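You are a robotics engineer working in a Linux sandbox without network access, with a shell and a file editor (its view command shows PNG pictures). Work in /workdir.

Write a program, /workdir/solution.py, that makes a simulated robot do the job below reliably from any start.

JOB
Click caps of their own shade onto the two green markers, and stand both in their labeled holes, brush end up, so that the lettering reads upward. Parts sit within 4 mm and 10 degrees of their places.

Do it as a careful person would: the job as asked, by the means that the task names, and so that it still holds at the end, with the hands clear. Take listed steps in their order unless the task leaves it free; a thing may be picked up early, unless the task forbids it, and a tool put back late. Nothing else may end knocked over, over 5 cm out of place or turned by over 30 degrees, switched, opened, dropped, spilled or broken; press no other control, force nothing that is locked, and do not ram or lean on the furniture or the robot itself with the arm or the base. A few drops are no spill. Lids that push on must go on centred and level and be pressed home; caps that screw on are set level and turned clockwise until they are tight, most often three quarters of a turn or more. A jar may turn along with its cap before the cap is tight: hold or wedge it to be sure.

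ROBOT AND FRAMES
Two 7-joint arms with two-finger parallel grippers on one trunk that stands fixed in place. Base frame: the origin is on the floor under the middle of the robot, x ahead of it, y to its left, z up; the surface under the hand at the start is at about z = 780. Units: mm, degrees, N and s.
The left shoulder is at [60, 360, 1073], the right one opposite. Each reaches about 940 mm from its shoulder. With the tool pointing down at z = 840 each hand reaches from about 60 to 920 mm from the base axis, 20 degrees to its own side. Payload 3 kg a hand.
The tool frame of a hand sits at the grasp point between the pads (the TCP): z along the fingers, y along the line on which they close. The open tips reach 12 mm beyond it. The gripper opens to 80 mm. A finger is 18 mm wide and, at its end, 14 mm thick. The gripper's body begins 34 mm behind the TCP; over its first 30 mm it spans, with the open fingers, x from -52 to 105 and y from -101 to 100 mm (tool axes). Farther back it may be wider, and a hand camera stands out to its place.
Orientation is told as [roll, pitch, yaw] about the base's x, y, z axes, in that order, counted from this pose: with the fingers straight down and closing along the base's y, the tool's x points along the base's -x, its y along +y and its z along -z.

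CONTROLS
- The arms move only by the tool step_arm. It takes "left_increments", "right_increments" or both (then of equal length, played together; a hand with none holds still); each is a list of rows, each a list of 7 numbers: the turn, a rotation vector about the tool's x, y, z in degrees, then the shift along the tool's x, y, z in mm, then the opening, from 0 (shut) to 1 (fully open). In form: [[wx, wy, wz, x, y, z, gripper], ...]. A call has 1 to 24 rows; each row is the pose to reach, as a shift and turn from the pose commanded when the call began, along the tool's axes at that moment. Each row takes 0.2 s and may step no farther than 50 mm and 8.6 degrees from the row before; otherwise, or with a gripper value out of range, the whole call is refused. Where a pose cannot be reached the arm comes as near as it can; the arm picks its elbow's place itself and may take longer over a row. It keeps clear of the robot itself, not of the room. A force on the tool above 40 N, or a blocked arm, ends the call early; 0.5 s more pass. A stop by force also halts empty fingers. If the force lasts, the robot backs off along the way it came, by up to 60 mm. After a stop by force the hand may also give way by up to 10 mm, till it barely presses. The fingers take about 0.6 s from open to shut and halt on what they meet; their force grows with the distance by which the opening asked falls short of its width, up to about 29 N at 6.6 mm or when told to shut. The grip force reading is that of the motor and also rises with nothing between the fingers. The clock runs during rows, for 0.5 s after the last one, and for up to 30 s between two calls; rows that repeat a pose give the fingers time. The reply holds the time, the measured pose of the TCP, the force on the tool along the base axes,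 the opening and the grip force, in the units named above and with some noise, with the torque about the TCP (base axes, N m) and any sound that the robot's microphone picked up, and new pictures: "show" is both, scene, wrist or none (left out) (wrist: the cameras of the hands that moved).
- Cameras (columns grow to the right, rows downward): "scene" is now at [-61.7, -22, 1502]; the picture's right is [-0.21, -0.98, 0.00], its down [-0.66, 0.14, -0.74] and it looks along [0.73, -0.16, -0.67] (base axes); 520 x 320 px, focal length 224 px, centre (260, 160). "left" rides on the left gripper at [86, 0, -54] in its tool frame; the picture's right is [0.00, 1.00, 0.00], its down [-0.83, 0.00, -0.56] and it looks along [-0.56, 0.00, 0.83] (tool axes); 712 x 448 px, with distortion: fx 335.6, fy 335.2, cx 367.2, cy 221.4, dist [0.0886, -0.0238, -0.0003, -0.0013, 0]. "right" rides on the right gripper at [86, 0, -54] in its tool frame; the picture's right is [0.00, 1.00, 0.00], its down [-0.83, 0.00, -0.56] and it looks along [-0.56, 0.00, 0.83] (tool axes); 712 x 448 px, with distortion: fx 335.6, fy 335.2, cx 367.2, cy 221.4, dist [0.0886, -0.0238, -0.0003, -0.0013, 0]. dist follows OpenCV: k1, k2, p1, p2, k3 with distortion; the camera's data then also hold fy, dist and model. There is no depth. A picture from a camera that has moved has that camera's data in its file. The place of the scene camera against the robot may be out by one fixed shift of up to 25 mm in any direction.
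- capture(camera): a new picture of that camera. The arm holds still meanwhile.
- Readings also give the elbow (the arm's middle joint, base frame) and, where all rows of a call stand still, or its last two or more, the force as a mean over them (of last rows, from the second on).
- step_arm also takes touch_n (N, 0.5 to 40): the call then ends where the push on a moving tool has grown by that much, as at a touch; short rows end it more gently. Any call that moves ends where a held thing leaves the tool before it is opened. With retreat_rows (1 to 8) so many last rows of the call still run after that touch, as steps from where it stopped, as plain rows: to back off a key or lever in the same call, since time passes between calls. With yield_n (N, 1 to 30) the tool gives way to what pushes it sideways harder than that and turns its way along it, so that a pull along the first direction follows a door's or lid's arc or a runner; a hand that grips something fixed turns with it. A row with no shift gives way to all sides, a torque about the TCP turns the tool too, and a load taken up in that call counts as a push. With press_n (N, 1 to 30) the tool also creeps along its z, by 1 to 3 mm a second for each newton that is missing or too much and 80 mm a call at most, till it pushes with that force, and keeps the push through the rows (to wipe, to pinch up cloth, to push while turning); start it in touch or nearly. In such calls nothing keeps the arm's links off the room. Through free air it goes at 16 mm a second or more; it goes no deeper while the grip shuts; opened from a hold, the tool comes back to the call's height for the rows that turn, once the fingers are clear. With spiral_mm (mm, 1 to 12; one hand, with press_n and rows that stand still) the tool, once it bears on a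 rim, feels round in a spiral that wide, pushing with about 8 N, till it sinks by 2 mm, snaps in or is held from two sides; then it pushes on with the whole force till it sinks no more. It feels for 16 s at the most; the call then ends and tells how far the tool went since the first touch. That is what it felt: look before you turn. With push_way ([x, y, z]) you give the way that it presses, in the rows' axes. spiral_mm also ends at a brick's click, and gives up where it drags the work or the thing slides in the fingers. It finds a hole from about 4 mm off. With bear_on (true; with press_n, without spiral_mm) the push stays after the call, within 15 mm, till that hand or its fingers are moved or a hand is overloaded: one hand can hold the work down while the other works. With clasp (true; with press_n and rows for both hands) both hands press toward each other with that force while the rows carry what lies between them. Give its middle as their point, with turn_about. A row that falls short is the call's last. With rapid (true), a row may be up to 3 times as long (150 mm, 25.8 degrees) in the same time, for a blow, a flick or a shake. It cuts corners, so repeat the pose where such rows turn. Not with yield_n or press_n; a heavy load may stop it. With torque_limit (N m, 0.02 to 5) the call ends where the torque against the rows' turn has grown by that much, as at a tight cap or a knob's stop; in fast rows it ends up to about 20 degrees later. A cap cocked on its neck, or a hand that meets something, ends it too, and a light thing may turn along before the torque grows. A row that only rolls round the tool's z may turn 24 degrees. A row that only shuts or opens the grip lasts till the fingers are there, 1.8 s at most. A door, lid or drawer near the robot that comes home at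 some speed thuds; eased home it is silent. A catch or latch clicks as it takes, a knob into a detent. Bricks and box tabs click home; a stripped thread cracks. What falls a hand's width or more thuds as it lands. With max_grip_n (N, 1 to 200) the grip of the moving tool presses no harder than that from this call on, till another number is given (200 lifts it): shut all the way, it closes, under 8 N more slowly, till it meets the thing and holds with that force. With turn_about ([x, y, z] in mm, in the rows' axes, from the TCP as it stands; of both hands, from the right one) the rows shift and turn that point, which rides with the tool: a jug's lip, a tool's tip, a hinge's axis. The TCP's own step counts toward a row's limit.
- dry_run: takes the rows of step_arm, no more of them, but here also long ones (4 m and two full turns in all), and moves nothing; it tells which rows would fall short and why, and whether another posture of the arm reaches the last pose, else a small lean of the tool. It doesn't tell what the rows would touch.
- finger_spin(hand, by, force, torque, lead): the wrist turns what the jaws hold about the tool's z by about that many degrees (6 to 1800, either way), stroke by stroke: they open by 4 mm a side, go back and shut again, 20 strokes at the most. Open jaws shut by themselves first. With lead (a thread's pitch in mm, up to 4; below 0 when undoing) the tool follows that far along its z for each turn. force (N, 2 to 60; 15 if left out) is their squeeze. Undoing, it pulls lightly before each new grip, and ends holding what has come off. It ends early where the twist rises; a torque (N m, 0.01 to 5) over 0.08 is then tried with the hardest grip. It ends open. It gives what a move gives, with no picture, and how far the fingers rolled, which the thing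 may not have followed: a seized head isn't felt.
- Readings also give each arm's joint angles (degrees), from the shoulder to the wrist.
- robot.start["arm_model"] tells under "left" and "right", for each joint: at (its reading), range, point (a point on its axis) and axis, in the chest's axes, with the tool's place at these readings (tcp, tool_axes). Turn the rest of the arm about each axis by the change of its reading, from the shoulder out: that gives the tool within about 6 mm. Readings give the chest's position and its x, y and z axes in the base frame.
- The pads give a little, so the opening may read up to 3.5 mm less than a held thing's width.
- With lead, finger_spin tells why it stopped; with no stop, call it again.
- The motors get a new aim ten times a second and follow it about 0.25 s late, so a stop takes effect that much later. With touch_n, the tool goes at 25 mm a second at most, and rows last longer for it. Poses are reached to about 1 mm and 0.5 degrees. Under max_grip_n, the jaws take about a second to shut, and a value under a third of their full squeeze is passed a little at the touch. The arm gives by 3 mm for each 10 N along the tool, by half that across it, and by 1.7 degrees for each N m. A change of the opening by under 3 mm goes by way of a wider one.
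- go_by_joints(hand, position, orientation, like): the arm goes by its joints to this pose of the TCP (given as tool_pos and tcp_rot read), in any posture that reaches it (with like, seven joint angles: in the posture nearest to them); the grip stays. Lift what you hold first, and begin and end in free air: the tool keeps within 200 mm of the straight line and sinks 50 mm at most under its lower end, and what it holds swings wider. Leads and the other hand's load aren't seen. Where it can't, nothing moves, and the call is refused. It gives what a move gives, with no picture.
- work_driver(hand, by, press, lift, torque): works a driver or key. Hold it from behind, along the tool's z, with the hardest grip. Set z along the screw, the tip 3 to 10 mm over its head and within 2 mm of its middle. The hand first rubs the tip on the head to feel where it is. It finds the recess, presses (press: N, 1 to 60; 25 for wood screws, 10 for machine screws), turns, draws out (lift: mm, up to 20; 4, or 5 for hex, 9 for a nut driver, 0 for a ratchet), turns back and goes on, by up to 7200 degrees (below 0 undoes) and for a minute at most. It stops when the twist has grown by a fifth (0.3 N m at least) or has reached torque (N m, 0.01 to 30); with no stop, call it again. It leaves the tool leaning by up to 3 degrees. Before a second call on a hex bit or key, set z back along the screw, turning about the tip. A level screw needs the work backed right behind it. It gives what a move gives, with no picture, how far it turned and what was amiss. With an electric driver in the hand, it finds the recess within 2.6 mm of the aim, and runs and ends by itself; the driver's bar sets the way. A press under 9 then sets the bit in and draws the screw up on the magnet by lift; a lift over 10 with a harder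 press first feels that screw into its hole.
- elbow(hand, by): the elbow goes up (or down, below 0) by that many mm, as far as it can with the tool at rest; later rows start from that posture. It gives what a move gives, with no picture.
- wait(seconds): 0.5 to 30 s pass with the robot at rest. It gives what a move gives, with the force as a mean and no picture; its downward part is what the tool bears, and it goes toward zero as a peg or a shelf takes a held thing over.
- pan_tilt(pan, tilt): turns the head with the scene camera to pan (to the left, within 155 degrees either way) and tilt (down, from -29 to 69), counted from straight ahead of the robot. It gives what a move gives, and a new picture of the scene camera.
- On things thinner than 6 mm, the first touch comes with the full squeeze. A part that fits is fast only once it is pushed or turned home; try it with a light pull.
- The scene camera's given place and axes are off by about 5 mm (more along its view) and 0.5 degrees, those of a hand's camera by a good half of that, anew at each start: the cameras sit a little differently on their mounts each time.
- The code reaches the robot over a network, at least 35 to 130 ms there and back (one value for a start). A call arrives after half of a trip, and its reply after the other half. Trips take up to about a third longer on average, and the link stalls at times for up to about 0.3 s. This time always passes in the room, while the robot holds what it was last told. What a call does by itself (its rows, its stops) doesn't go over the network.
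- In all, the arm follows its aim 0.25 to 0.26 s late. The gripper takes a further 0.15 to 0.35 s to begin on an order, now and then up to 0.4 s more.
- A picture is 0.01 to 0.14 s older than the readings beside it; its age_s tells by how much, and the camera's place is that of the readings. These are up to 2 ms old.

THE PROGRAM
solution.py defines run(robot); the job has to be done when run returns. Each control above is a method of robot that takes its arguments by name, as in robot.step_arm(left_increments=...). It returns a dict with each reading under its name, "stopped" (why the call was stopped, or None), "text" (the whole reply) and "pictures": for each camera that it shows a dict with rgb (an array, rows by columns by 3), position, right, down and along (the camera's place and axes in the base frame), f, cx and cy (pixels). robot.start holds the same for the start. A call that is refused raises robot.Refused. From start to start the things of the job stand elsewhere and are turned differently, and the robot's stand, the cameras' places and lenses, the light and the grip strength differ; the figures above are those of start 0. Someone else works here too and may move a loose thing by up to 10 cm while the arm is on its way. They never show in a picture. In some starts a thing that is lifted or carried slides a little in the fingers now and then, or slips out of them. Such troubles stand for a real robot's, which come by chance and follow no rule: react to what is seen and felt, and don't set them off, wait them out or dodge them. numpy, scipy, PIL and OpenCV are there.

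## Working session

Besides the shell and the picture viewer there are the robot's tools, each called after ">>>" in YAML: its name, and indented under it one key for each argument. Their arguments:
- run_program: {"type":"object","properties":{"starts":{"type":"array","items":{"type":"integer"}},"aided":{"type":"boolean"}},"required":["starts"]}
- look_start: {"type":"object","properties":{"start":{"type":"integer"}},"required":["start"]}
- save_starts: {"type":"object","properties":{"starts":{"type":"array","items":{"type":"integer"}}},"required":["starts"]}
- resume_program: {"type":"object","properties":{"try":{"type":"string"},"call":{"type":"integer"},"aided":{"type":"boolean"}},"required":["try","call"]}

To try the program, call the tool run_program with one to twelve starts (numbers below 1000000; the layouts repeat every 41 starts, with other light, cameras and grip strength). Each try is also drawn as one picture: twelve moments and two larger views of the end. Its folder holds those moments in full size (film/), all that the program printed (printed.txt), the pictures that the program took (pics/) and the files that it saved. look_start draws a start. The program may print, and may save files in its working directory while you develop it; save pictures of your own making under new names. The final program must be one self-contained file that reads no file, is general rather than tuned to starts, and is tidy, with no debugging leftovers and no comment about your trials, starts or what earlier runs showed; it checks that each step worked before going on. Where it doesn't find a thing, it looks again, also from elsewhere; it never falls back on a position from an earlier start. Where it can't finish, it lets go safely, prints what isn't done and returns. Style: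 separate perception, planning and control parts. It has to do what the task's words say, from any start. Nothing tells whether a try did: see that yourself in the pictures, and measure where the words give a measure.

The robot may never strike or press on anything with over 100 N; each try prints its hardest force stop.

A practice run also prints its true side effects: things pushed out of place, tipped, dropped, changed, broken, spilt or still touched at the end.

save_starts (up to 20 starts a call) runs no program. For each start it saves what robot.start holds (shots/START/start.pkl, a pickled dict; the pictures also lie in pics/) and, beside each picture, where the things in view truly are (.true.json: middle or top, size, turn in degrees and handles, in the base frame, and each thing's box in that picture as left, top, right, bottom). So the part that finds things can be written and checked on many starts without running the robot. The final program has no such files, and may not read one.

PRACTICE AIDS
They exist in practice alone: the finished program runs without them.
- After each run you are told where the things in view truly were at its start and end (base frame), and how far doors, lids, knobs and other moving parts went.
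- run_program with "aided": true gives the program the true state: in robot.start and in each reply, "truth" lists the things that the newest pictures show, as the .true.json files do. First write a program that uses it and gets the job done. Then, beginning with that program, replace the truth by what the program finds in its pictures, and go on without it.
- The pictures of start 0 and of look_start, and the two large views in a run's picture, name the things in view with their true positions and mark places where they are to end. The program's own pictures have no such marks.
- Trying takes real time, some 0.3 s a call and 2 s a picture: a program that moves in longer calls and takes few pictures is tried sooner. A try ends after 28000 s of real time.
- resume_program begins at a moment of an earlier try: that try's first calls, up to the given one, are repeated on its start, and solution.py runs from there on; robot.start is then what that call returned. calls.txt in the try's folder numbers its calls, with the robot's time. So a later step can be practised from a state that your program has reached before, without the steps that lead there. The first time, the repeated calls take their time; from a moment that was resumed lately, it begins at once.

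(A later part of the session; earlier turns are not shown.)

>>> run_program:
  starts: [44,57,3]
  aided: true

```text
start 44: the program crashed; ended at 116 s after 49 calls; force stops 0; side effects: marker light is still touched; picture: runs/019_start44/film.png
truly, at the start (base frame, mm): light green marker middle [518.0, -229.0, 790.0], turned 140.0 degrees; dark green marker middle [668.0, 89.0, 786.0], turned -124.0 degrees; light green brush tip cap middle [690.0, -9.0, 787.0], turned 28.0 degrees; light green fine tip cap middle [739.0, 128.0, 787.0], turned 39.0 degrees; dark green brush tip cap middle [541.0, 103.0, 797.0], turned -88.0 degrees; grid paper pad middle [564.0, -152.0, 782.0], turned -110.0 degrees; turtle card strip middle [570.0, -119.0, 784.0]; spray button middle [580.0, 475.0, 892.0], slid to -0.0 (shut 0.0, open 6.0); wooden marker stand middle [560.0, 212.0, 803.0], turned -90.0 degrees; white card panel middle [598.0, -395.0, 780.0]; stamp scrubber middle [575.0, 340.0, 786.0], turned -88.0 degrees; thanks stamp middle [695.0, 235.0, 789.0], turned -82.0 degrees; dark green fine tip cap middle [604.0, 132.0, 787.0], turned 56.0 degrees; flower stamp middle [700.0, 325.0, 789.0], turned -100.0 degrees; square punch lever middle [804.0, -400.0, 833.0], turned to -0.0 degrees (shut 0.0, open 20.0); stamp cleaner spray middle [580.0, 475.0, 830.0], turned -90.0 degrees
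truly, at the end (base frame, mm): light green marker middle [454.0, -420.0, 993.0], turned 90.0 degrees; dark green marker middle [668.0, 89.0, 786.0], turned -124.0 degrees; light green brush tip cap middle [688.0, 164.0, 787.0], turned -160.0 degrees; light green fine tip cap middle [739.0, 128.0, 787.0], turned 39.0 degrees; wooden marker stand middle [560.0, 212.0, 803.0], turned -90.0 degrees; dark green fine tip cap middle [604.0, 132.0, 787.0], turned 56.0 degrees; thanks stamp middle [695.0, 235.0, 789.0], turned -82.0 degrees; flower stamp middle [700.0, 325.0, 789.0], turned -100.0 degrees; stamp scrubber middle [575.0, 340.0, 786.0], turned -88.0 degrees; white card panel middle [598.0, -395.0, 780.0]; green card strip middle [590.0, -510.0, 780.0]; black ink pad lid middle [815.0, 205.0, 794.0], turned -86.0 degrees; black ink pad middle [815.0, 205.0, 787.0], turned -86.0 degrees; star stamp middle [695.0, 405.0, 789.0], turned -70.0 degrees; gold ink pad lid middle [820.0, 325.0, 794.0], turned -93.0 degrees; gold ink pad middle [820.0, 325.0, 787.0], turned -93.0 degrees
truly, parts that move: spray button slides from 0 (shut) to 6 (open) mm: -0 at the start, -0 to -0 on the way, -0 at the end; square punch lever turns from 0 (shut) to 20 (open) degrees: -0 at the start, -0 to -0 on the way, -0 at the end; turtle stamp case lid turns from 0 (shut) to 178 (open) degrees: -0 at the start, -0 to -0 on the way, -0 at the end; square punch ram slides from 0 (shut) to 8 (open) mm: -0 at the start, -0 to -0 on the way, -0 at the end
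variation 1 /workdir/runs/019_start44
Traceback (most recent call last):
  File "solution.py", line 1779, in run
    job.click("right")
    ~~~~~~~~~^^^^^^^^^
  File "solution.py", line 1703, in g
    try: r = f(self, *a, **k)
             ~^^^^^^^^^^^^^^^
  File "solution.py", line 1582, in click
    self.rest(capper)
    ~~~~~~~~~^^^^^^^^
  File "solution.py", line 1443, in rest
    self.travel(self.plan.rest(hand))
    ~~~~~~~~~~~^^^^^^^^^^^^^^^^^^^^^^
  File "solution.py", line 1438, in travel
    if all(self.body.swing(hand, T, joints) for T, joints in zip(arm.forward(route)[0], route)):
       ~~~^^^^^^^^^^^^^^^^^^^^^^^^^^^^^^^^^^^^^^^^^^^^^^^^^^^^^^^^^^^^^^^^^^^^^^^^^^^^^^^^^^^^^
  File "solution.py", line 1438, in <genexpr>
    if all(self.body.swing(hand, T, joints) for T, joints in zip(arm.forward(route)[0], route)):
           ~~~~~~~~~~~~~~~^^^^^^^^^^^^^^^^^
  File "solution.py", line 1307, in swing
    reply = self.call("go_by_joints", hand=hand, position=T[:3, 3].tolist(),
  File "solution.py", line 1720, in call
    try: r = _call(self, control, **k)
             ~~~~~^^^^^^^^^^^^^^^^^^^^
  File "solution.py", line 1239, in call
    raise Setback(f"something slipped out of the {lost[0]} hand")
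<run_path>.Setback: something slipped out of the left hand

start 57: the program ran to its end; ended at 224 s after 109 calls; force stops 0; side effects: marker light is still touched; picture: runs/019_start57/film.png
truly, at the start (base frame, mm): light green marker middle [574.0, -242.0, 790.0], turned 142.0 degrees; dark green marker middle [707.0, 54.0, 786.0], turned -113.0 degrees; light green brush tip cap middle [738.0, -15.0, 787.0], turned 30.0 degrees; light green fine tip cap middle [766.0, 108.0, 787.0], turned 69.0 degrees; dark green brush tip cap middle [580.0, 44.0, 797.0], turned -78.0 degrees; grid paper pad middle [617.0, -163.0, 782.0], turned -108.0 degrees; turtle card strip middle [622.0, -129.0, 784.0]; spray button middle [630.0, 425.0, 892.0], slid to -0.0 (shut 0.0, open 6.0); wooden marker stand middle [610.0, 162.0, 803.0], turned -90.0 degrees; stamp scrubber middle [625.0, 290.0, 786.0], turned -88.0 degrees; stamp cleaner spray middle [630.0, 425.0, 830.0], turned -90.0 degrees; turtle stamp middle [844.0, -79.0, 789.0], turned -40.0 degrees; dark green fine tip cap middle [636.0, 85.0, 787.0], turned 67.0 degrees; turtle stamp case lid middle [889.0, -229.0, 794.0], turned to -0.0 degrees (shut 0.0, open 178.0); turtle stamp case middle [889.0, -224.0, 784.0], turned -92.0 degrees; white card panel middle [648.0, -445.0, 780.0]
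truly, at the end (base frame, mm): light green marker middle [535.0, 0.0, 1079.0], turned -39.0 degrees; dark green marker middle [707.0, 54.0, 786.0], turned -113.0 degrees; light green fine tip cap middle [503.0, 1.0, 1112.0], turned 141.0 degrees; spray button middle [630.0, 425.0, 892.0], slid to -0.0 (shut 0.0, open 6.0); stamp cleaner spray middle [630.0, 425.0, 830.0], turned -90.0 degrees; gift box lid middle [625.0, 590.0, 816.0], turned -84.0 degrees; stamp scrubber middle [625.0, 290.0, 786.0], turned -88.0 degrees; gift box middle [625.0, 590.0, 800.0], turned -84.0 degrees; star stamp middle [745.0, 355.0, 789.0], turned -70.0 degrees; turtle card strip middle [622.0, -129.0, 784.0]; wooden marker stand middle [610.0, 162.0, 803.0], turned -90.0 degrees; grid paper pad middle [617.0, -163.0, 782.0], turned -108.0 degrees; flower stamp middle [750.0, 275.0, 789.0], turned -100.0 degrees; thanks stamp middle [745.0, 185.0, 789.0], turned -82.0 degrees; stamp press lid middle [830.0, 560.0, 797.0], turned to -0.0 degrees (shut 0.0, open 178.0); red ink cube lid middle [860.0, 380.0, 794.0], turned -78.0 degrees
truly, parts that move: spray button slides from 0 (shut) to 6 (open) mm: -0 at the start, -0 to -0 on the way, -0 at the end; turtle stamp case lid turns from 0 (shut) to 178 (open) degrees: -0 at the start, -0 to -0 on the way, -0 at the end; square punch ram slides from 0 (shut) to 8 (open) mm: -0 at the start, -0 to -0 on the way, -0 at the end; square punch lever turns from 0 (shut) to 20 (open) degrees: -0 at the start, -0 to -0 on the way, -0 at the end; stamp press lid turns from 0 (shut) to 178 (open) degrees: -0 at the start, -0 to -0 on the way, -0 at the end
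variation 1 /workdir/runs/019_start57
brush -1 {'marker': 14.6, 'brush tip cap': 106.4, 'fine tip cap': 396.5}
fine 1 {'marker': 14.7, 'fine tip cap': 60.6}

start 3: the program ran to its end; ended at 259 s after 126 calls; force stops 0; side effects: marker light is still touched; picture: runs/019_start3/film.png
truly, at the start (base frame, mm): light green marker middle [518.0, -229.0, 790.0], turned 140.0 degrees; dark green marker middle [668.0, 89.0, 786.0], turned -124.0 degrees; light green brush tip cap middle [690.0, -9.0, 787.0], turned 28.0 degrees; light green fine tip cap middle [739.0, 128.0, 787.0], turned 39.0 degrees; dark green brush tip cap middle [541.0, 103.0, 797.0], turned -88.0 degrees; wooden marker stand middle [560.0, 212.0, 803.0], turned -90.0 degrees; spray button middle [580.0, 475.0, 892.0], slid to -0.0 (shut 0.0, open 6.0); stamp scrubber middle [575.0, 340.0, 786.0], turned -88.0 degrees; thanks stamp middle [695.0, 235.0, 789.0], turned -82.0 degrees; dark green fine tip cap middle [604.0, 132.0, 787.0], turned 56.0 degrees; flower stamp middle [700.0, 325.0, 789.0], turned -100.0 degrees; grid paper pad middle [564.0, -152.0, 782.0], turned -110.0 degrees; turtle card strip middle [570.0, -119.0, 784.0]; stamp cleaner spray middle [580.0, 475.0, 830.0], turned -90.0 degrees; star stamp middle [695.0, 405.0, 789.0], turned -70.0 degrees; black ink pad lid middle [815.0, 205.0, 794.0], turned -86.0 degrees
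truly, at the end (base frame, mm): light green marker middle [482.0, 0.0, 1083.0], turned -39.0 degrees; dark green marker middle [668.0, 89.0, 786.0], turned -124.0 degrees; light green brush tip cap middle [449.0, 0.0, 1116.0], turned 141.0 degrees; light green fine tip cap middle [537.0, 1.0, 1029.0], turned -39.0 degrees; spray button middle [580.0, 475.0, 892.0], slid to -0.0 (shut 0.0, open 6.0); stamp cleaner spray middle [580.0, 475.0, 830.0], turned -90.0 degrees; stamp scrubber middle [575.0, 340.0, 786.0], turned -88.0 degrees; wooden marker stand middle [560.0, 212.0, 803.0], turned -90.0 degrees; gift box lid middle [575.0, 640.0, 816.0], turned -84.0 degrees; star stamp middle [695.0, 405.0, 789.0], turned -70.0 degrees; turtle card strip middle [570.0, -119.0, 784.0]; gift box middle [575.0, 640.0, 800.0], turned -84.0 degrees; flower stamp middle [700.0, 325.0, 789.0], turned -100.0 degrees; grid paper pad middle [564.0, -152.0, 782.0], turned -110.0 degrees; thanks stamp middle [695.0, 235.0, 789.0], turned -82.0 degrees; red ink cube lid middle [810.0, 430.0, 794.0], turned -78.0 degrees
truly, parts that move: spray button slides from 0 (shut) to 6 (open) mm: -0 at the start, -0 to -0 on the way, -0 at the end; turtle stamp case lid turns from 0 (shut) to 178 (open) degrees: -0 at the start, -0 to -0 on the way, -0 at the end; square punch lever turns from 0 (shut) to 20 (open) degrees: -0 at the start, -0 to -0 on the way, -0 at the end; square punch ram slides from 0 (shut) to 8 (open) mm: -0 at the start, -0 to -0 on the way, -0 at the end; stamp press lid turns from 0 (shut) to 178 (open) degrees: -0 at the start, -0 to -0 on the way, -0 at the end
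variation 0 /workdir/runs/019_start3
fine -1 {'marker': 16.8, 'fine tip cap': 60.2}
brush 1 {'marker': 15.0, 'brush tip cap': 61.6, 'fine tip cap': 62.2}
```

```bash
cd /workdir && ls && wc -l src/*.py && cat mk.sh && ls runs | tail -30
```

```text
__pycache__
ba.pkl
ba.py
cal.pkl
crop.py
dev
fing.py
lg.sh
m1.py
m2.py
m3.py
m4.py
m5.py
mk.sh
mont.py
old
pics
raw.py
rows0.pkl
rows20.pkl
runs
shots
show.py
solution.py
src
start0
t_cal.py
t_crop.py
t_crop2.py
t_det.py
t_fit.py
t_held.py
t_plan.py
t_sum.py
t_truth.py
t_views.py
t_wave.py
tab.py
tv.sh
v
  159 src/a_geometry.py
  162 src/b1_camera.py
  122 src/b2_fit.py
  289 src/b3_detect.py
   91 src/b4_world.py
   78 src/c1_arm.py
  294 src/c2_plan.py
  120 src/d1_body.py
  370 src/d2_job.py
 1685 total
#!/bin/bash
cd /workdir; cat src/*.py > solution.py; for f in "$@"; do cat dev/$f.py >> solution.py; done; python3 -m py_compile solution.py && wc -l solution.py
002_start1
004_start1
005_start1
006_start1
007_start1
008_start1
009_start3
009_start6
009_start7
010_start7
011_start1
012_start16
012_start2
012_start25
012_start31
012_start36
012_start7
013_start1
013_start16
013_start3
014_start1
015_start1
015_start16
016_start1
017_start1
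018_start1
019_start3
019_start44
019_start57
```

```bash
cd /workdir && cat src/d2_job.py
```

```text
# ---------------------------------------------------------------- control: the job

MAX_SETBACKS = 25
SURVEY = [(620, 150), (620, -200), (800, 100), (780, -200), (450, 100), (450, -200),
          (640, 380), (640, -420), (700, 0), (540, 0), (820, 300), (350, 300), (350, -400)]
HANDOVER = 18.0  # what it costs to pass a marker from hand to hand by way of the table
SURE = 0.5  # evidence enough for which way round a part lies


class Job:
    """Takes one step at a time, each chosen from the state of the table and the hands."""

    def __init__(self, robot):
        self.world = World()
        self.body = Body(robot, self.world)
        self.plan = Planner(robot.start, self.body, self.world)
        self.shunned = []  # grasps that met something or caught nothing
        self.misses = 0  # tries in a row at clicking a cap on
        self.surveys = 0

    # ---- the course of the job

    def run(self):
        for view in [self.body.calibrate(hand) for hand in HANDS]:
            self.world.absorb(view)
        for _ in range(MAX_SETBACKS):
            try:
                while self.undone():
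                    self.survey()
                    self.step()
                break
            except Setback as setback:
                print("Setback:", setback)
        self.finish()

    def undone(self):
        return [shade for shade in SHADES if not any(marker.stood for marker in self.world.of("marker", shade))]

    @property
    def stander(self):
        return "left" if self.world.stand.position[1] > 0 else "right"

    def holder(self, part):
        return next((hand for hand in HANDS if self.body.load[hand] is part), None)

    def step(self):
        markers = [marker for marker in self.world.of("marker") if not marker.stood]
        marker = min(markers, key=lambda m: (not m.open_ends, m.grip is None, len(m.open_ends), self.nearness(m)))
        for hand, load in self.body.load.items():
            needed = load is marker or load and load.kind == "cap" and marker.open_ends and load.shade == marker.shade
            if load and not needed:
                return self.lay_down(hand)
        if marker.open_ends:
            return self.work_on_caps(marker)
        hand = self.holder(marker)
        if hand is None:
            self.inspect_stand(self.stander)
            self.pick(self.stander, marker, to_stand=True)
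        elif hand == self.stander and marker.grip[0, 0] < 0 and marker.grip[0, 3] > 12:
            self.stand_up(hand)
        else:
            self.lay_down(hand)

    def nearness(self, marker):
        """The hole far from the standing hand is filled first, so that it needn't reach past a marker."""
        return SIDE[self.stander] * self.world.hole(marker.shade)[1, 3]

    def work_on_caps(self, marker):
        """Gets the marker into one hand and a cap of its shade into the other, then joins them."""
        holder = self.holder(marker)
        if holder and self.body.load[OTHER[holder]]:
            return self.click(holder)
        caps = self.world.of("cap", marker.shade)
        caps = [cap for cap in caps if cap.grip is not None] or caps
        handy = not holder and np.linalg.norm(marker.position - self.world.front - [0, -130, 0]) < 150
        direct = {hand: self.ease(hand, marker) for hand in HANDS}
        detour = np.inf if handy else HANDOVER
        cost, hand, k = min((min(direct[hand], detour) + self.ease(OTHER[hand], cap), hand, k)
                            for hand in HANDS for k, cap in enumerate(caps))
        if not np.isfinite(cost):
            raise Setback(f"a {marker.shade} green cap or its marker is out of reach")
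        if direct[hand] > detour:
            return self.bring_near(marker)
        return self.pick(OTHER[hand], caps[k]) if holder else self.pick(hand, marker)

    def ease(self, hand, part):
        """What it costs to have a part in a hand."""
        if self.holder(part):
            return 0 if self.holder(part) == hand else np.inf
        plan = self.plan.grasp(hand, part, shunned=self.shunned)
        return plan.cost if plan else np.inf

    def bring_near(self, part):
        """Moves a part to where both hands reach it."""
        hand = min(HANDS, key=lambda h: self.ease(h, part))
        if self.body.load[hand] is None:
            self.pick(hand, part)
        self.lay_down(hand)

    def finish(self):
        """Lets go of whatever is still held, takes the hands away and tells what isn't done."""
        for hand in HANDS:
            for action in (self.lay_down, self.lay_down, self.rest):
                try:
                    if self.body.load[hand] or action == self.rest:
                        action(hand)
                except Setback as setback:
                    print("Setback:", setback)
        for shade in self.undone():
            print(f"Not done: the {shade} green marker does not stand capped in its hole.")

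    # ---- getting about

    def travel(self, plan):
        """Takes a hand up, and over to the first pose of a plan."""
        hand, arm = plan.hand, self.plan.arms[plan.hand]
        if max(gap(self.body.tool(hand), plan.path[0])) < 5:
            return
        self.body.move(hand, self.plan.raised(hand, self.body.aim[hand]))
        for refusals in range(4):
            route = self.plan.route(hand, plan.joints, 2 * refusals)
            if all(self.body.swing(hand, T, joints) for T, joints in zip(arm.forward(route)[0], route)):
                return
        raise Setback(f"the {hand} arm finds no way")

    def rest(self, hand):
        self.travel(self.plan.rest(hand))

    def look_at(self, hand, target, distance, slant, azimuth, **options):
        """A view of a target, or None if the hand can't get there. The other hand makes way."""
        self.rest(OTHER[hand])
        plan = self.plan.viewpoint(hand, target, distance, slant, azimuth, **options)
        if plan:
            self.travel(plan)
            self.body.move(hand, plan.path[1])
            return self.body.look(hand)

    # ---- looking

    def survey(self):
        """Looks over the table, first where things went missing, until all that is needed is found."""
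        if not self.world.missing():
            return
        self.surveys += 1
        for spot in [hint[:2] for hint in self.world.hints[:-3:-1]] + SURVEY:
            free = [hand for hand in HANDS if not self.body.load[hand]]
            for hand in sorted(HANDS, key=lambda h: -SIDE[h] * spot[1] - 250 * (h in free)):
                slant = 15 if self.surveys % 2 else 28
                view = self.look_at(hand, (*spot, TABLE_Z), 270, slant, 60 * (self.surveys % 3 - 1),
                                    rolls=(150, 180, 210))
                if view:
                    self.world.absorb(view)
                    break
            if not self.world.missing():
                self.world.hints.clear()
                return
        raise Setback("can't find " + ", ".join(self.world.missing()))

    def inspect(self, hand, part):
        """Looks closely at a resting part till its pose and which way round it lies are sure."""
        distance = 150 if part.kind == "cap" else 180
        for slant, turned in ((18, 0), (25, 180), (18, 0), (45, 0), (35, 90), (35, -90), (50, 180)):
            was, outward = part.pose, part.position - self.plan.arms[hand].points[0]
            faces = [(was @ turn(x=roll))[:3, 1] for roll in range(0, 360, 90)]
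            face = max(faces, key=lambda normal: normal[:2] @ unit(outward[:2]) - 2 * abs(normal[2]))
            view = self.look_at(hand, part.position, distance, 33 if part.upright else slant, heading(face) + turned)
            if view and part in self.world.absorb(view):
                agrees = gap(was, part.pose)[0] < 7 and was[:3, 0] @ part.pose[:3, 0] > 0.9
                part.lean += (read_grooves if part.kind == "cap" else read_lettering)(part, view)
                if part.lean < 0:
                    part.flip()
                if agrees and part.lean > SURE:
                    return
            if part not in self.world.parts:
                raise Setback(f"the {part.kind} is no longer where it was")
        self.world.forget(part)
        raise Setback(f"can't make out the {part.kind}")

    def inspect_stand(self, hand):
        stand = self.world.stand
        for slant, azimuth in ((10, 0), (25, 60), (25, -60)):
            view = self.look_at(hand, stand.position, 230, slant, azimuth)
            if view and stand in self.world.absorb(view):
                return
        if stand in self.world.parts:
            self.world.forget(stand)
        raise Setback("the stand is no longer where it was")

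    # ---- picking up and laying down

    def pick(self, hand, part, to_stand=False):
        """Picks up a resting part, unless a close look shows that it isn't what was expected."""
        body, expected = self.body, (part.shade, len(part.capped))
        self.inspect(hand, part)
        if (part.shade, len(part.capped)) != expected:
            raise Setback(f"from near, the {part.kind} looks different")
        plan = self.plan.grasp(hand, part, to_stand, self.shunned)
        if plan is None:
            if not to_stand:
                raise Setback(f"the {hand} hand can't reach the {part.kind}")
            return self.bring_near(part)
        self.travel(plan)
        body.opening[hand] = plan.choice
        body.move(hand, plan.path[1])
        was = part.pose
        fit_resting(part, body.look(hand), (5, 3, 2, 1, 0.8))
        if part.score < 0.2 or gap(was, part.pose)[0] > 8:
            part.pose, part.sharpness = was, 0.0
            raise Setback(f"the {part.kind} has moved")
        T = part.pose @ inverse(was) @ plan.path[2]
        body.move(hand, shift(z=28) @ T)
        self.lower(hand, T, 0)
        T = body.tool(hand)
        body.open(hand, 0)
        if not HELD_WIDTHS[0] < body.width(hand) < HELD_WIDTHS[1]:
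            self.shunned.append((T, plan.choice))
            body.open(hand, plan.choice)
            raise Setback(f"the fingers missed the {part.kind}")
        part.grip, body.load[hand] = squared(inverse(T) @ part.pose), part
        body.move(hand, plan.path[1])

    def lower(self, hand, T, beyond):
        """Lowers a hand toward a pose, and up to some mm beyond, till it touches; then eases off.

        Returns how far above the pose it touched, or None.
        """
        body = self.body
        if body.slide(hand, shift(z=6) @ T, 2.5, touch_n=3) or body.slide(hand, shift(z=-beyond) @ T, 0.8, touch_n=3):
            height = body.tool(hand)[2, 3] - T[2, 3]
            body.slide(hand, shift(z=1.2) @ body.aim[hand])
            return height

    def lay_down(self, hand):
        """Lays a load on bare table before the stand."""
        body, part = self.body, self.body.load[hand]
        middle = self.world.front + [0, -90, 0]
        view = self.look_at(hand, middle + [0, 110 * SIDE[hand], 0], 300, 15, 0, rolls=(150, 180, 210))
        plan = view and self.plan.laying(hand, clutter_map(view, middle), self.stander)
        if not plan:
            raise Setback("no bare place in reach")
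        self.travel(plan)
        T = plan.path[1]
        body.move(hand, shift(z=30) @ T)
        if self.lower(hand, T, 8) is None:
            raise Setback("the table was not felt where it should be")
        body.unload(hand)
        part.pose, part.sharpness = plan.choice.pose, 0.0
        body.open(hand, 26)
        body.move(hand, shift(z=HOVER) @ T)

    # ---- clicking a cap on

    def click(self, holder):
        body, capper = self.body, OTHER[holder]
        marker, cap = body.load[holder], body.load[capper]
        plans = self.plan.meeting(holder)
        if plans is None or self.misses >= 3:
            self.misses = 0
            cap.lean = 0.0
            self.lay_down(capper)
            self.lay_down(holder)
            raise Setback("the cap and the marker need a new grip")
        self.misses += 1
        still, moving = plans
        if max(gap(body.tool(holder), still.path[0])) > 5:
            self.rest(capper)
        self.travel(still)
        body.move(holder, still.path[0])
        self.travel(moving)
        seated, showings = moving.choice
        self.measure_loads(holder, moving.path[0], showings)
        home = marker.pose @ seated @ inverse(cap.grip)
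        axis = (home @ cap.grip)[:3, 0]
        body.move(capper, shift(*-READY * axis) @ home, 15)
        if not self.push_home(capper, home, axis):
            body.move(capper, shift(*-READY * axis) @ home)
            body.move(capper, moving.path[0])
            raise Setback("the cap did not click on")
        self.world.parts.remove(body.unload(capper))
        marker.capped.add(still.choice)
        self.misses = 0
        body.open(capper, 26)
        body.move(capper, body.aim[capper] @ shift(z=-70))
        self.rest(capper)

    def measure_loads(self, holder, hub, showings):
        """Finds how the marker and the cap sit in the fingers, each from two sides."""
        body, capper = self.body, OTHER[holder]
        views = {hand: [] for hand in HANDS}
        for camera, T in showings:
            shown = OTHER[camera]
            body.move(capper, body.aim[holder] @ T)
            views[shown].append(body.look(camera, but=body.load[shown]).relative_to(body.tool(shown)))
            body.move(capper, hub)
        for hand, part in body.load.items():
            grip, score = fit_held(part, views[hand])
            if score > 0.25:
                part.grip, part.pose = grip, body.tool(hand) @ grip

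    def push_home(self, hand, home, axis):
        """Pushes the cap along its axis; returns whether it has clicked on and holds."""
        body = self.body
        clicked = False
        for depth, step, limit in ((-5, 2, 6), (2, 0.5, 9), (8, 0.5, 9)):
            stopped = body.slide(hand, shift(*depth * axis) @ home, step, touch_n=limit)
            clicked |= "snap" in body.state["text"]
            if stopped or clicked:
                break
        return clicked

    # ---- standing a marker in its hole

    def stand_up(self, hand):
        body, watcher, marker = self.body, OTHER[hand], self.body.load[hand]
        plan = self.plan.standing(hand)
        if plan is None:
            self.lay_down(hand)
            raise Setback("the hole is out of reach with this grip")
        self.rest(watcher)
        self.travel(plan)
        body.move(hand, plan.path[1])
        watching = self.plan.watching(watcher)
        if watching is None:
            raise Setback("no place to watch from")
        self.travel(watching)
        body.move(watcher, watching.path[1])
        view = body.look(watcher, but=marker)
        view = view.behind(part for part in self.world.parts if part.stood)
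        self.check_stand(view.behind([marker]), hand)
        grip, score = fit_held(marker, [view.relative_to(body.tool(hand))])
        if score > 0.25:
            marker.grip = grip
        T = plan.choice @ inverse(marker.grip)
        body.move(hand, shift(z=ABOVE_HOLE - 10) @ T, 5)
        height = self.lower(hand, T, 10)
        if height is None or height > 10:
            body.move(hand, shift(z=ABOVE_HOLE) @ T)
            self.inspect_stand(watcher)
            raise Setback("the marker did not go down its hole")
        body.unload(hand)
        marker.stood = True
        body.open(hand, 24)
        body.move(hand, body.aim[hand] @ shift(z=-55))
        if fit_resting(copy.copy(marker), body.look(watcher)).score < 0.2:
            self.world.forget(marker)
            raise Setback("the marker does not stand in its hole")
        self.rest(watcher)
        self.rest(hand)

    def check_stand(self, view, hand):
        """Makes sure that the stand is still where it was measured."""
        stand = self.world.stand
        seen = fit_resting(copy.copy(stand), view, (4, 2, 1, 0.8))
        if seen.score < 0.3 or gap(seen.pose, stand.pose)[0] > 4:
            stand.sharpness = 0.0
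            self.inspect_stand(OTHER[hand])
            raise Setback("the stand has moved")


def squared(grip):
    """A part's pose in the tool frame once the closing pads have centred it and turned it flat."""
    x = grip[:3, 0] * [1, 0, 1]
    sides = [grip[:3, 1], grip[:3, 2], -grip[:3, 1], -grip[:3, 2]]
    k = int(np.argmax([side[1] for side in sides]))
    return frame(grip[:3, 3] * [1, 0, 1], x, np.cross(x, [0, 1, 0])) @ turn(x=-90 * k)


def run(robot):
    Job(robot).run()
```

```bash
cd /workdir && cat src/d1_body.py src/c2_plan.py
```

```text
# ---------------------------------------------------------------- control: hands and cameras

FULL_OPENING = 80.0
HELD_WIDTHS = 10.0, 15.0


class Body:
    """The robot's two hands: what they read, see, hold and do."""

    def __init__(self, robot, world):
        self.robot, self.world = robot, world
        self.state = dict(robot.start)
        self.opening = {hand: self.width(hand) for hand in HANDS}
        self.load = dict.fromkeys(HANDS)
        self.aim = {hand: self.tool(hand) for hand in HANDS}  # the poses last commanded
        self.mount, self.gain, self.lens = {}, {}, {}

    def tool(self, hand):
        return tool_pose(self.state[f"{hand}_tool_pos"], self.state[f"{hand}_tcp_rot"])

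    def joints(self, hand):
        return np.array(self.state[f"{hand}_joint angles"], float)

    def width(self, hand):
        return min(self.state[f"{hand}_grip_width"], FULL_OPENING)

    def force(self, hand):
        return np.array(self.state[f"{hand}_contact_force"], float)

    def call(self, control, **arguments):
        """Runs a control and follows the loads; a load that has left its fingers is a setback."""
        reply = getattr(self.robot, control)(**arguments)
        self.state.update(reply)
        lost = [hand for hand in HANDS if self.load[hand] and self.width(hand) < HELD_WIDTHS[0]]
        for hand, part in self.load.items():
            if max(gap(self.aim[hand], self.tool(hand))) > 4 or "measured one" in (reply["stopped"] or ""):
                self.aim[hand] = self.tool(hand)
            if part:
                part.pose = self.tool(hand) @ part.grip
        for hand in lost:
            self.world.forget(self.unload(hand))
        if lost:
            raise Setback(f"something slipped out of the {lost[0]} hand")
        return reply

    def unload(self, hand):
        part, self.load[hand] = self.load[hand], None
        part.grip = None
        return part

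    def calibrate(self, hand):
        """Finds where the hand's camera truly sits, from a picture of the open fingers."""
        picture = self.robot.start["pictures"].get(hand)
        for _ in range(3):
            if picture is not None and self.width(hand) > 70:
                self.mount[hand], self.gain[hand], share = calibrate(picture, self.tool(hand),
                                                                     self.state[f"{hand}_grip_width"])
                if share > 0.6:
                    break
            self.move(hand, self.aim[hand] @ turn(z=20))
            self.open(hand, FULL_OPENING)
            picture = self.call("capture", camera=hand)["pictures"][hand]
        self.lens[hand] = self.view(hand, picture)
        return self.lens[hand]

    def view(self, hand, picture):
        view = View(picture, self.tool(hand) @ self.mount[hand], self.gain[hand])
        view.screens = [(hand_solid(round(self.width(h))), self.tool(h)) for h in HANDS]
        return view

    def look(self, hand, but=None):
        """A new view from a hand's camera, in which what is behind hands and loads (but one) doesn't count."""
        view = self.view(hand, self.call("capture", camera=hand)["pictures"][hand])
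        return view.behind(part for part in self.load.values() if part and part is not but)

    def rows(self, hand, rows, **options):
        grip = self.opening[hand] / FULL_OPENING
        return self.call("step_arm", **{f"{hand}_increments": [[*map(float, row), grip] for row in rows]}, **options)

    def open(self, hand, opening):
        self.opening[hand] = opening
        self.rows(hand, np.zeros((3, 6)))

    def slide(self, hand, goal, step=30.0, **options):
        """Moves straight toward a pose, step mm a row; returns whether something stopped the hand."""
        while True:
            start = self.aim[hand]
            D = inverse(start) @ goal
            way = np.r_[rotation_vector(D[:3, :3]), D[:3, 3]]
            count = int(max(np.linalg.norm(way[:3]) / 7, np.linalg.norm(way[3:]) / step)) + 1
            shares = np.minimum(np.arange(1, count + 2) / count, 1)[:24]
            self.aim[hand] = between(start, goal, shares[-1])
            stopped = self.rows(hand, shares[:, None] * way, **options)["stopped"]
            if stopped and "row's line" in stopped:
                gone = carry(inverse(start), self.tool(hand)[:3, 3])
                self.aim[hand] = between(start, goal, np.clip(gone @ way[3:] / (way[3:] @ way[3:] + 1e-9), 0, 1))
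            if stopped or shares[-1] == 1 or "out of reach" in self.state["text"]:
                return bool(stopped)

    def move(self, hand, goal, step=30.0):
        """Moves through free air to a pose, and makes sure of it."""
        if max(gap(self.aim[hand], goal)) > 0.01 and self.slide(hand, goal, step):
            raise Setback(f"the {hand} hand was stopped: {self.state['stopped']}")
        if max(gap(self.tool(hand), goal)) > 8:
            raise Setback(f"the {hand} hand fell short")

    def swing(self, hand, T, joints):
        """Goes by the joints to a pose; returns whether the robot found a way."""
        before, self.aim[hand] = self.aim[hand], T
        try:
            reply = self.call("go_by_joints", hand=hand, position=T[:3, 3].tolist(),
                              orientation=tool_angles(T).tolist(), like=joints.tolist())
        except self.robot.Refused:
            self.aim[hand] = before
            return False
        if reply["stopped"]:
            raise Setback(f"the {hand} arm was stopped: {reply['stopped']}")
        return True


# ---------------------------------------------------------------- planning: paths for the hands

SAFE_Z = TABLE_Z + 130  # a hand that travels stays above this
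FINGERTIPS = np.array([[x, y, 12] for x in (-9, 9) for y in (-1, 1)], float)
HOVER = 75.0
STANDING_GRIP = 32.0, 30.0  # from the marker's middle toward the brush end; the tool's lean that way
READY = NIB_END + 10 - BARREL_HALF  # a cap this far from its seat is clear of the nib
ABOVE_HOLE = HOLE_DEPTH + 25  # a marker this far above its place is clear of the stand


class Setback(Exception):
    """A step did not work out; the job goes on from what is then seen."""


@dataclass
class Plan:
    """A path of tool poses, the posture to begin it in, and what else was chosen with it."""
    hand: str
    path: list
    joints: np.ndarray
    cost: float
    choice: object = None


def seat(end, away=0.0):
    """The pose of a cap on one end of a marker, in the marker's frame."""
    return shift(end * (BARREL_HALF + CAP_HALF + away)) @ turn(z=90 + 90 * end)


def slanted(slant, azimuth):
    """The direction that is slant degrees from straight down, toward an azimuth."""
    return (turn(z=azimuth) @ turn(y=-slant))[:3, :3] @ -UP


def heading(vector):
    return np.degrees(np.arctan2(vector[1], vector[0]))


class Planner:
    """Chooses poses and routes that the arms reach and that keep clear of what is known."""

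    def __init__(self, start, body, world):
        self.arms = {hand: Arm(start, hand) for hand in HANDS}
        self.body, self.world = body, world
        self.random = np.random.default_rng(0)

    def points(self, hand, opening=None):
        """Points on a hand and its load, in the tool frame."""
        points = hand_solid(round(self.body.width(hand) if opening is None else opening)).points
        load = self.body.load[hand]
        return points if load is None else np.vstack([points, carry(load.grip, load.solid.points)])

    def clearance(self, points, but=None):
        """The least distance from points to the resting parts."""
        return min([FAR] + [part.solid.distance(part.pose, points) for part in self.world.resting if part is not but])

    def elbow_room(self, hand, points, limbs=None):
        """The least distance from points of one hand, and from its arm if given, to the other arm and its load."""
        other = OTHER[hand]
        their_limbs = self.arms[other].limbs(self.body.joints(other)[None])[0]
        load, tool = self.body.load[other], self.body.tool(other)
        rooms = [hand_solid(round(self.body.width(other))).distance(tool, points),
                 cdist(points, their_limbs).min() - LIMB_RADIUS]
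        if load:
            rooms.append(load.solid.distance(load.pose, points))
        if limbs is not None:
            rooms += [cdist(limbs, their_limbs).min() - 2 * LIMB_RADIUS,
                      cdist(limbs, carry(tool, self.points(other))).min() - LIMB_RADIUS]
        return min(rooms)

    def raised(self, hand, T, opening=None):
        lowest = carry(T, self.points(hand, opening))[:, 2].min()
        return shift(z=max(SAFE_Z - lowest, 0)) @ T

    def best(self, hand, options):
        """The cheapest of the options (cost, path, choice) that the arm can follow, or None."""
        options, plans = sorted(options, key=lambda option: option[0]), []
        while options and not any(plan.cost < options[0][0] + 3 for plan in plans):
            batch, options = options[:16], options[16:]
            joints, strains = self.arms[hand].follow([path for _, path, _ in batch], self.body.joints(hand))
            plans += [Plan(hand, path, first, cost + strain, choice)
                      for (cost, path, choice), first, strain in zip(batch, joints, strains) if np.isfinite(strain)]
        return min(plans, key=lambda plan: plan.cost, default=None)

    def route(self, hand, goal, passed_over=0):
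        """Postures to go through, by the joints, to a goal posture. The first few clear routes may be passed over."""
        arm, now = self.arms[hand], self.body.joints(hand)
        ends = np.array([now, goal])
        high, strain = arm.solve(shift(z=100) @ arm.forward(ends)[0], ends, 15)
        first, last = ([q] if np.isfinite(s) else [] for q, s in zip(high, strain))
        hub = [self.rest(hand, height=320).joints]
        detours = [first + [np.clip(ends.mean(0) + aside, arm.low + 10, arm.high - 10)] + last
                   for aside in self.random.normal(0, 20, (30, 7))]
        routes = ([now, *stops, goal] for stops in ([], first, last, first + last, hub, first + hub + last, *detours))
        for stops in itertools.islice((stops for stops in routes if self.is_clear(hand, stops)), passed_over, None):
            return np.vstack([np.linspace(a, b, 2 + int(np.abs(a - b).max() / 130))[1:]
                              for a, b in zip(stops, stops[1:])])
        raise Setback(f"no clear route for the {hand} hand")

    def is_clear(self, hand, stops):
        postures = np.vstack([np.linspace(a, b, 3 + int(np.abs(a - b).max() / 8)) for a, b in zip(stops, stops[1:])])
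        points, margins = self.points(hand), []
        for T, limbs in zip(self.arms[hand].forward(postures)[0], self.arms[hand].limbs(postures)):
            at = carry(T, points)
            margins.append([at[:, 2].min() - SAFE_Z + 15, limbs[:, 2].min() - SAFE_Z - 50, self.clearance(at) - 30,
                            self.elbow_room(hand, at, limbs) - 40])
        margins = np.array(margins)
        return np.all(margins > np.minimum(margins[[0, -1]].min(0), 0) - 5)

    def rest(self, hand, height=220.0):
        """Where a hand waits: over the table, on its own side."""
        x = self.body.tool(hand)[0, 3] if self.world.front is None else self.world.front[0] + 50
        T = pose((x, SIDE[hand] * 420, TABLE_Z + height), TOOL_DOWN)
        return self.best(hand, [(0, [T], None)])

    def viewpoint(self, hand, target, distance, slant, azimuth, rolls=range(0, 360, 30)):
        """A pose from which the hand's camera looks at a target, about in the wished direction."""
        options, points = [], self.points(hand)
        wish = frame((0, 0, 0), turn(z=azimuth - 90)[:3, 0], slanted(slant, azimuth))
        for (a, b), roll in itertools.product(((0, 0), (15, 0), (-15, 0), (0, 15), (0, -15)), rolls):
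            camera = shift(*target) @ wish @ turn(a, b) @ turn(z=roll) @ shift(z=-distance) @ turn(x=-6)
            T = camera @ inverse(self.body.mount[hand])
            at = carry(T, points)
            if at[:, 2].min() > TABLE_Z + 50 and self.clearance(at) > 20 and self.elbow_room(hand, at) > 40:
                options.append((3 * (a != b) + 3 * (1 + T[2, 2]), [self.raised(hand, T), T], None))
        return self.best(hand, options)

    def grasp(self, hand, part, to_stand=False, shunned=()):
        """A way to pick up a resting part; the choice is how far the fingers open."""
        options = []
        for cost, T in self.grips(part, to_stand):
            for opening in (32, 24, 18):
                if not part.upright:
                    tips = carry(T, FINGERTIPS * [1, opening / 2 + 14, 1])
                    T = shift(z=part.position[2] - BARREL_RADIUS + 1.2 - tips[:, 2].min()) @ T
                at = carry(T, hand_solid(opening).points)
                room = self.clearance(at, part)
                failures = sum(gap(T, bad)[0] < 8 and opening >= wide for bad, wide in shunned)
                if room > -1 and at[:, 2].min() > TABLE_Z - 3:
                    above = shift(z=HOVER) @ T
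                    options.append((cost + (32 - opening) / 5 + 20 * ramp(room, 8, 0) ** 2 + 15 * failures,
                                    [self.raised(hand, above, opening), above, T], opening))
                if room > 8 and not failures:
                    break
        return self.best(hand, options)

    @staticmethod
    def grips(part, to_stand):
        """Tool poses that put the pads on two flat sides of a part, each with what speaks against it."""
        if part.upright:
            for roll, tilt in itertools.product((0, 90, 180, 270), (0, 12, -12)):
                side = (part.pose @ turn(x=roll))[:3, 1] * [1, 1, 0]
                yield abs(tilt) / 3, frame(part.position + (CAP_HALF - 8) * UP, side, -UP) @ turn(y=tilt)
            return
        axis = unit(part.pose[:3, 0] * [1, 1, 0])
        if to_stand:
            offset, tilt = STANDING_GRIP
            ways = [(0, -1, offset, tilt, 0), (3, -1, offset - 8, tilt, 0), (3, -1, offset, tilt - 7, 0)]
        else:
            # A cap's mouth is best kept toward the camera; a marker's only open end, away from it and near the fingers.
            better, middle, spread = (1, 0, 4) if part.kind == "cap" else (sum(part.capped), -18 * sum(part.capped), 6)
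            ways = [(4 * (way == -better) + 2 * (aside != 0) + abs(tilt) / 6 + abs(lean), way, middle + aside, tilt, lean)
                    for way in (1, -1) for aside in (0, -spread, spread) for tilt in (0, -12, 12, 22, 32)
                    for lean in ((0, -9, 9) if aside == 0 else (0,))]
        for cost, way, offset, tilt, lean in ways:
            yield cost, frame(part.position + offset * axis, way * axis, -UP) @ turn(x=lean) @ turn(y=tilt) @ shift(z=-6)

    def meeting(self, holder):
        """Paths on which one hand holds a marker still and the other puts its cap on.

        The choices are the marker's end, and the cap's pose on the marker with the showings that go before.
        """
        capper = OTHER[holder]
        marker, cap = self.body.load[holder], self.body.load[capper]
        options = []
        for end, roll in itertools.product(marker.open_ends, (0, 90, 180, 270)):
            seated = seat(end) @ turn(x=roll)
            home, ready = (marker.grip @ seated @ shift(-away) @ inverse(cap.grip) for away in (0, READY))
            hub = ready @ shift(z=-70)
            room = min(hand_solid(14).distance(np.eye(4), carry(T, hand_solid(26).points))
                       for T in (hub, ready, home, home @ shift(z=-60)))
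            showings = room > 8 and self.showings(holder, end, hub)
            if not showings:
                continue
            steps = [np.eye(4), hub, *(T for _, T in showings), ready, home]
            for place in self.meeting_places():
                T = place @ inverse(marker.grip @ seated)
                tools = {holder: T, capper: T @ home}
                if all(SIDE[hand] * tool[1, 2] < 0.3 and tool[2, 2] < 0.4 for hand, tool in tools.items()):
                    lift = max(self.raised(capper if k else holder, T @ step)[2, 3] - (T @ step)[2, 3]
                               for k, step in enumerate(steps))
                    looks_up = max((tool @ self.body.mount[hand])[2, 2] for hand, tool in tools.items())
                    points_ahead = max(tool[0, 2] for tool in tools.values())
                    cost = (10 * ramp(room, 25, 8) + 4 * ramp(looks_up, 0, 0.8) + 10 * ramp(points_ahead, 0.5, 1)
                            + lift / 40)
                    options.append((cost, [shift(z=lift) @ T @ step for step in steps], end, (seated, showings)))
        if not options:
            return None
        costs, paths, ends, seats = zip(*options)
        held, holding = self.arms[holder].follow([path[:1] for path in paths], self.body.joints(holder))
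        moved, moving = self.arms[capper].follow([path[1:] for path in paths], self.body.joints(capper))
        costs = holding + moving + costs
        k = costs.argmin()
        if np.isfinite(costs[k]):
            return (Plan(holder, paths[k][:1], held[k], costs[k], ends[k]),
                    Plan(capper, paths[k][1:], moved[k], costs[k], seats[k]))

    def showings(self, holder, end, hub):
        """Poses of the capping hand, in the holding hand's frame, from which each hand's camera sees the
        other's load from the right and from the left; each with that camera. All lie straight from a hub.
        """
        body, capper, found = self.body, OTHER[holder], []
        moving = self.points(capper)
        fixed = [(hand_solid(14), np.eye(4)), (body.load[holder].solid, body.load[holder].grip)]
        for camera, side in itertools.product((capper, holder), (-1, 1)):
            part, own, options = body.load[OTHER[camera]], body.load[camera], []
            points = carry(part.grip, part.solid.points[::3])
            middle = carry(part.grip, [25 * end * (part.kind == "marker"), 0, 0])
            for bearing, rise, depth in itertools.product((0.4, 0.7), (-0.35, 0, 0.35), (90, 120, 150, 180)):
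                target = carry(body.mount[camera], depth * np.array([side * bearing, rise, 1]))
                R = hub[:3, :3] if camera == holder else hub[:3, :3].T
                shown = pose(target - R @ middle, R)
                view = copy.copy(body.lens[camera])
                view.camera = body.mount[camera]
                view.screens = [(hand_solid(13), np.eye(4)), (own.solid, own.grip), (hand_solid(13), shown)]
                aside = abs(unit(target - view.camera[:3, 3]) @ R[:, 1])
                merit = view.shows(carry(shown, points)).mean() * aside * view.scale(target)
                options.append((merit, shown if camera == holder else inverse(shown)))
            for merit, T in sorted(options, key=lambda option: -option[0]):
                if merit > 0.15 and all(solid.distance(where, carry(between(hub, T, share), moving)) > 12
                                        for share in np.linspace(1, 0.15, 6) for solid, where in fixed):
                    found.append((camera, T))
                    break
            else:
                return None
        return found

    def meeting_places(self):
        """Poses of a cap, over the table between the arms, at which the hands may meet."""
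        middle = shift(max(self.world.front[0] + 30, 450), 0, TABLE_Z + 180)
        return [middle @ turn(y=pitch) @ turn(x=roll) for pitch in range(0, 360, 45) for roll in range(0, 360, 30)]

    def laying(self, hand, clutter, stander):
        """A path that sets the hand's load on bare table, where the standing hand can take it up again.

        The choice is the load as it then rests.
        """
        part, (points, foreign) = self.body.load[hand], clutter
        rests = [(turn(x=roll), CAP_RADIUS) for roll in (0, 90, 180, 270)] + [(turn(y=90), CAP_HALF)] * (part.kind == "cap")
        rest, height = min(rests, key=lambda r: (part.grip @ inverse(r[0]))[2, 2])
        own, length = self.points(hand, 26), part.solid.points[:, 0].max()
        options = []
        for x, y, angle in itertools.product((35, 0, -35), range(-260, 1, 35), (0, 90, 180, 270)):
            spot = shift(*(self.world.front + [x, y, height])) @ turn(z=angle)
            under = np.all(np.abs(carry(inverse(spot), points)[:, :2]) < (length + 15, 30), 1)
            T = spot @ rest @ inverse(part.grip)
            room = self.clearance(carry(spot @ rest, part.solid.points))
            if room > 25 and self.clearance(carry(T, own)) > 10:
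                cost = 60 * foreign[under].mean() + 10 * ramp(room, FAR, 25) + np.hypot(x, y + 110) / 50
                options.append((cost, [self.raised(hand, T), T], Part(part.kind, spot @ rest, part.capped)))
        if part.kind == "marker" and options:
            options = sorted(options, key=lambda option: option[0])[:32]
            again = [next(self.grips(lying, True))[1] for _, _, lying in options]
            costs = self.arms[stander].follow([[T] for T in again], self.body.joints(stander))[1]
            costs += [20 * ramp(self.clearance(carry(T, hand_solid(32).points)), 8, 0) for T in again]
            options = [(cost + min(more, 30), path, lying) for (cost, path, lying), more in zip(options, costs)]
        return self.best(hand, options)

    def standing(self, hand):
        """A path that brings a marker over its hole, brush end up, lowers it in and draws back.

        The choice is the marker's pose in the hole.
        """
        marker = self.body.load[hand]
        middle = self.world.hole(marker.shade) @ shift(z=CAPPED_HALF - HOLE_DEPTH)
        options = []
        for roll in (0, 90, 180, 270):
            stood = middle @ turn(z=roll) @ turn(y=-90)
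            T = stood @ inverse(marker.grip)
            above = shift(z=ABOVE_HOLE) @ T
            path = [self.raised(hand, above), above, T, T @ shift(z=-55)]
            room = min(self.clearance(carry(P, hand_solid(24).points)) for P in path)
            if room > 1:
                options.append((10 * ramp(room, 10, 0), path, stood))
        return self.best(hand, options)

    def watching(self, hand):
        """A pose from which a hand's camera sees the other hand's marker from the side, and the stand below it."""
        holding = self.body.tool(OTHER[hand])
        across = holding[:3, 1] * np.sign(holding[:3, 1] @ (holding[:3, 3] - self.arms[hand].points[0]))
        azimuth = heading(across - 0.6 * unit(holding[:3, 2] * [1, 1, 0]))
        target = self.body.load[OTHER[hand]].position - 50 * UP
        return self.viewpoint(hand, target, 260, 56, azimuth)
```

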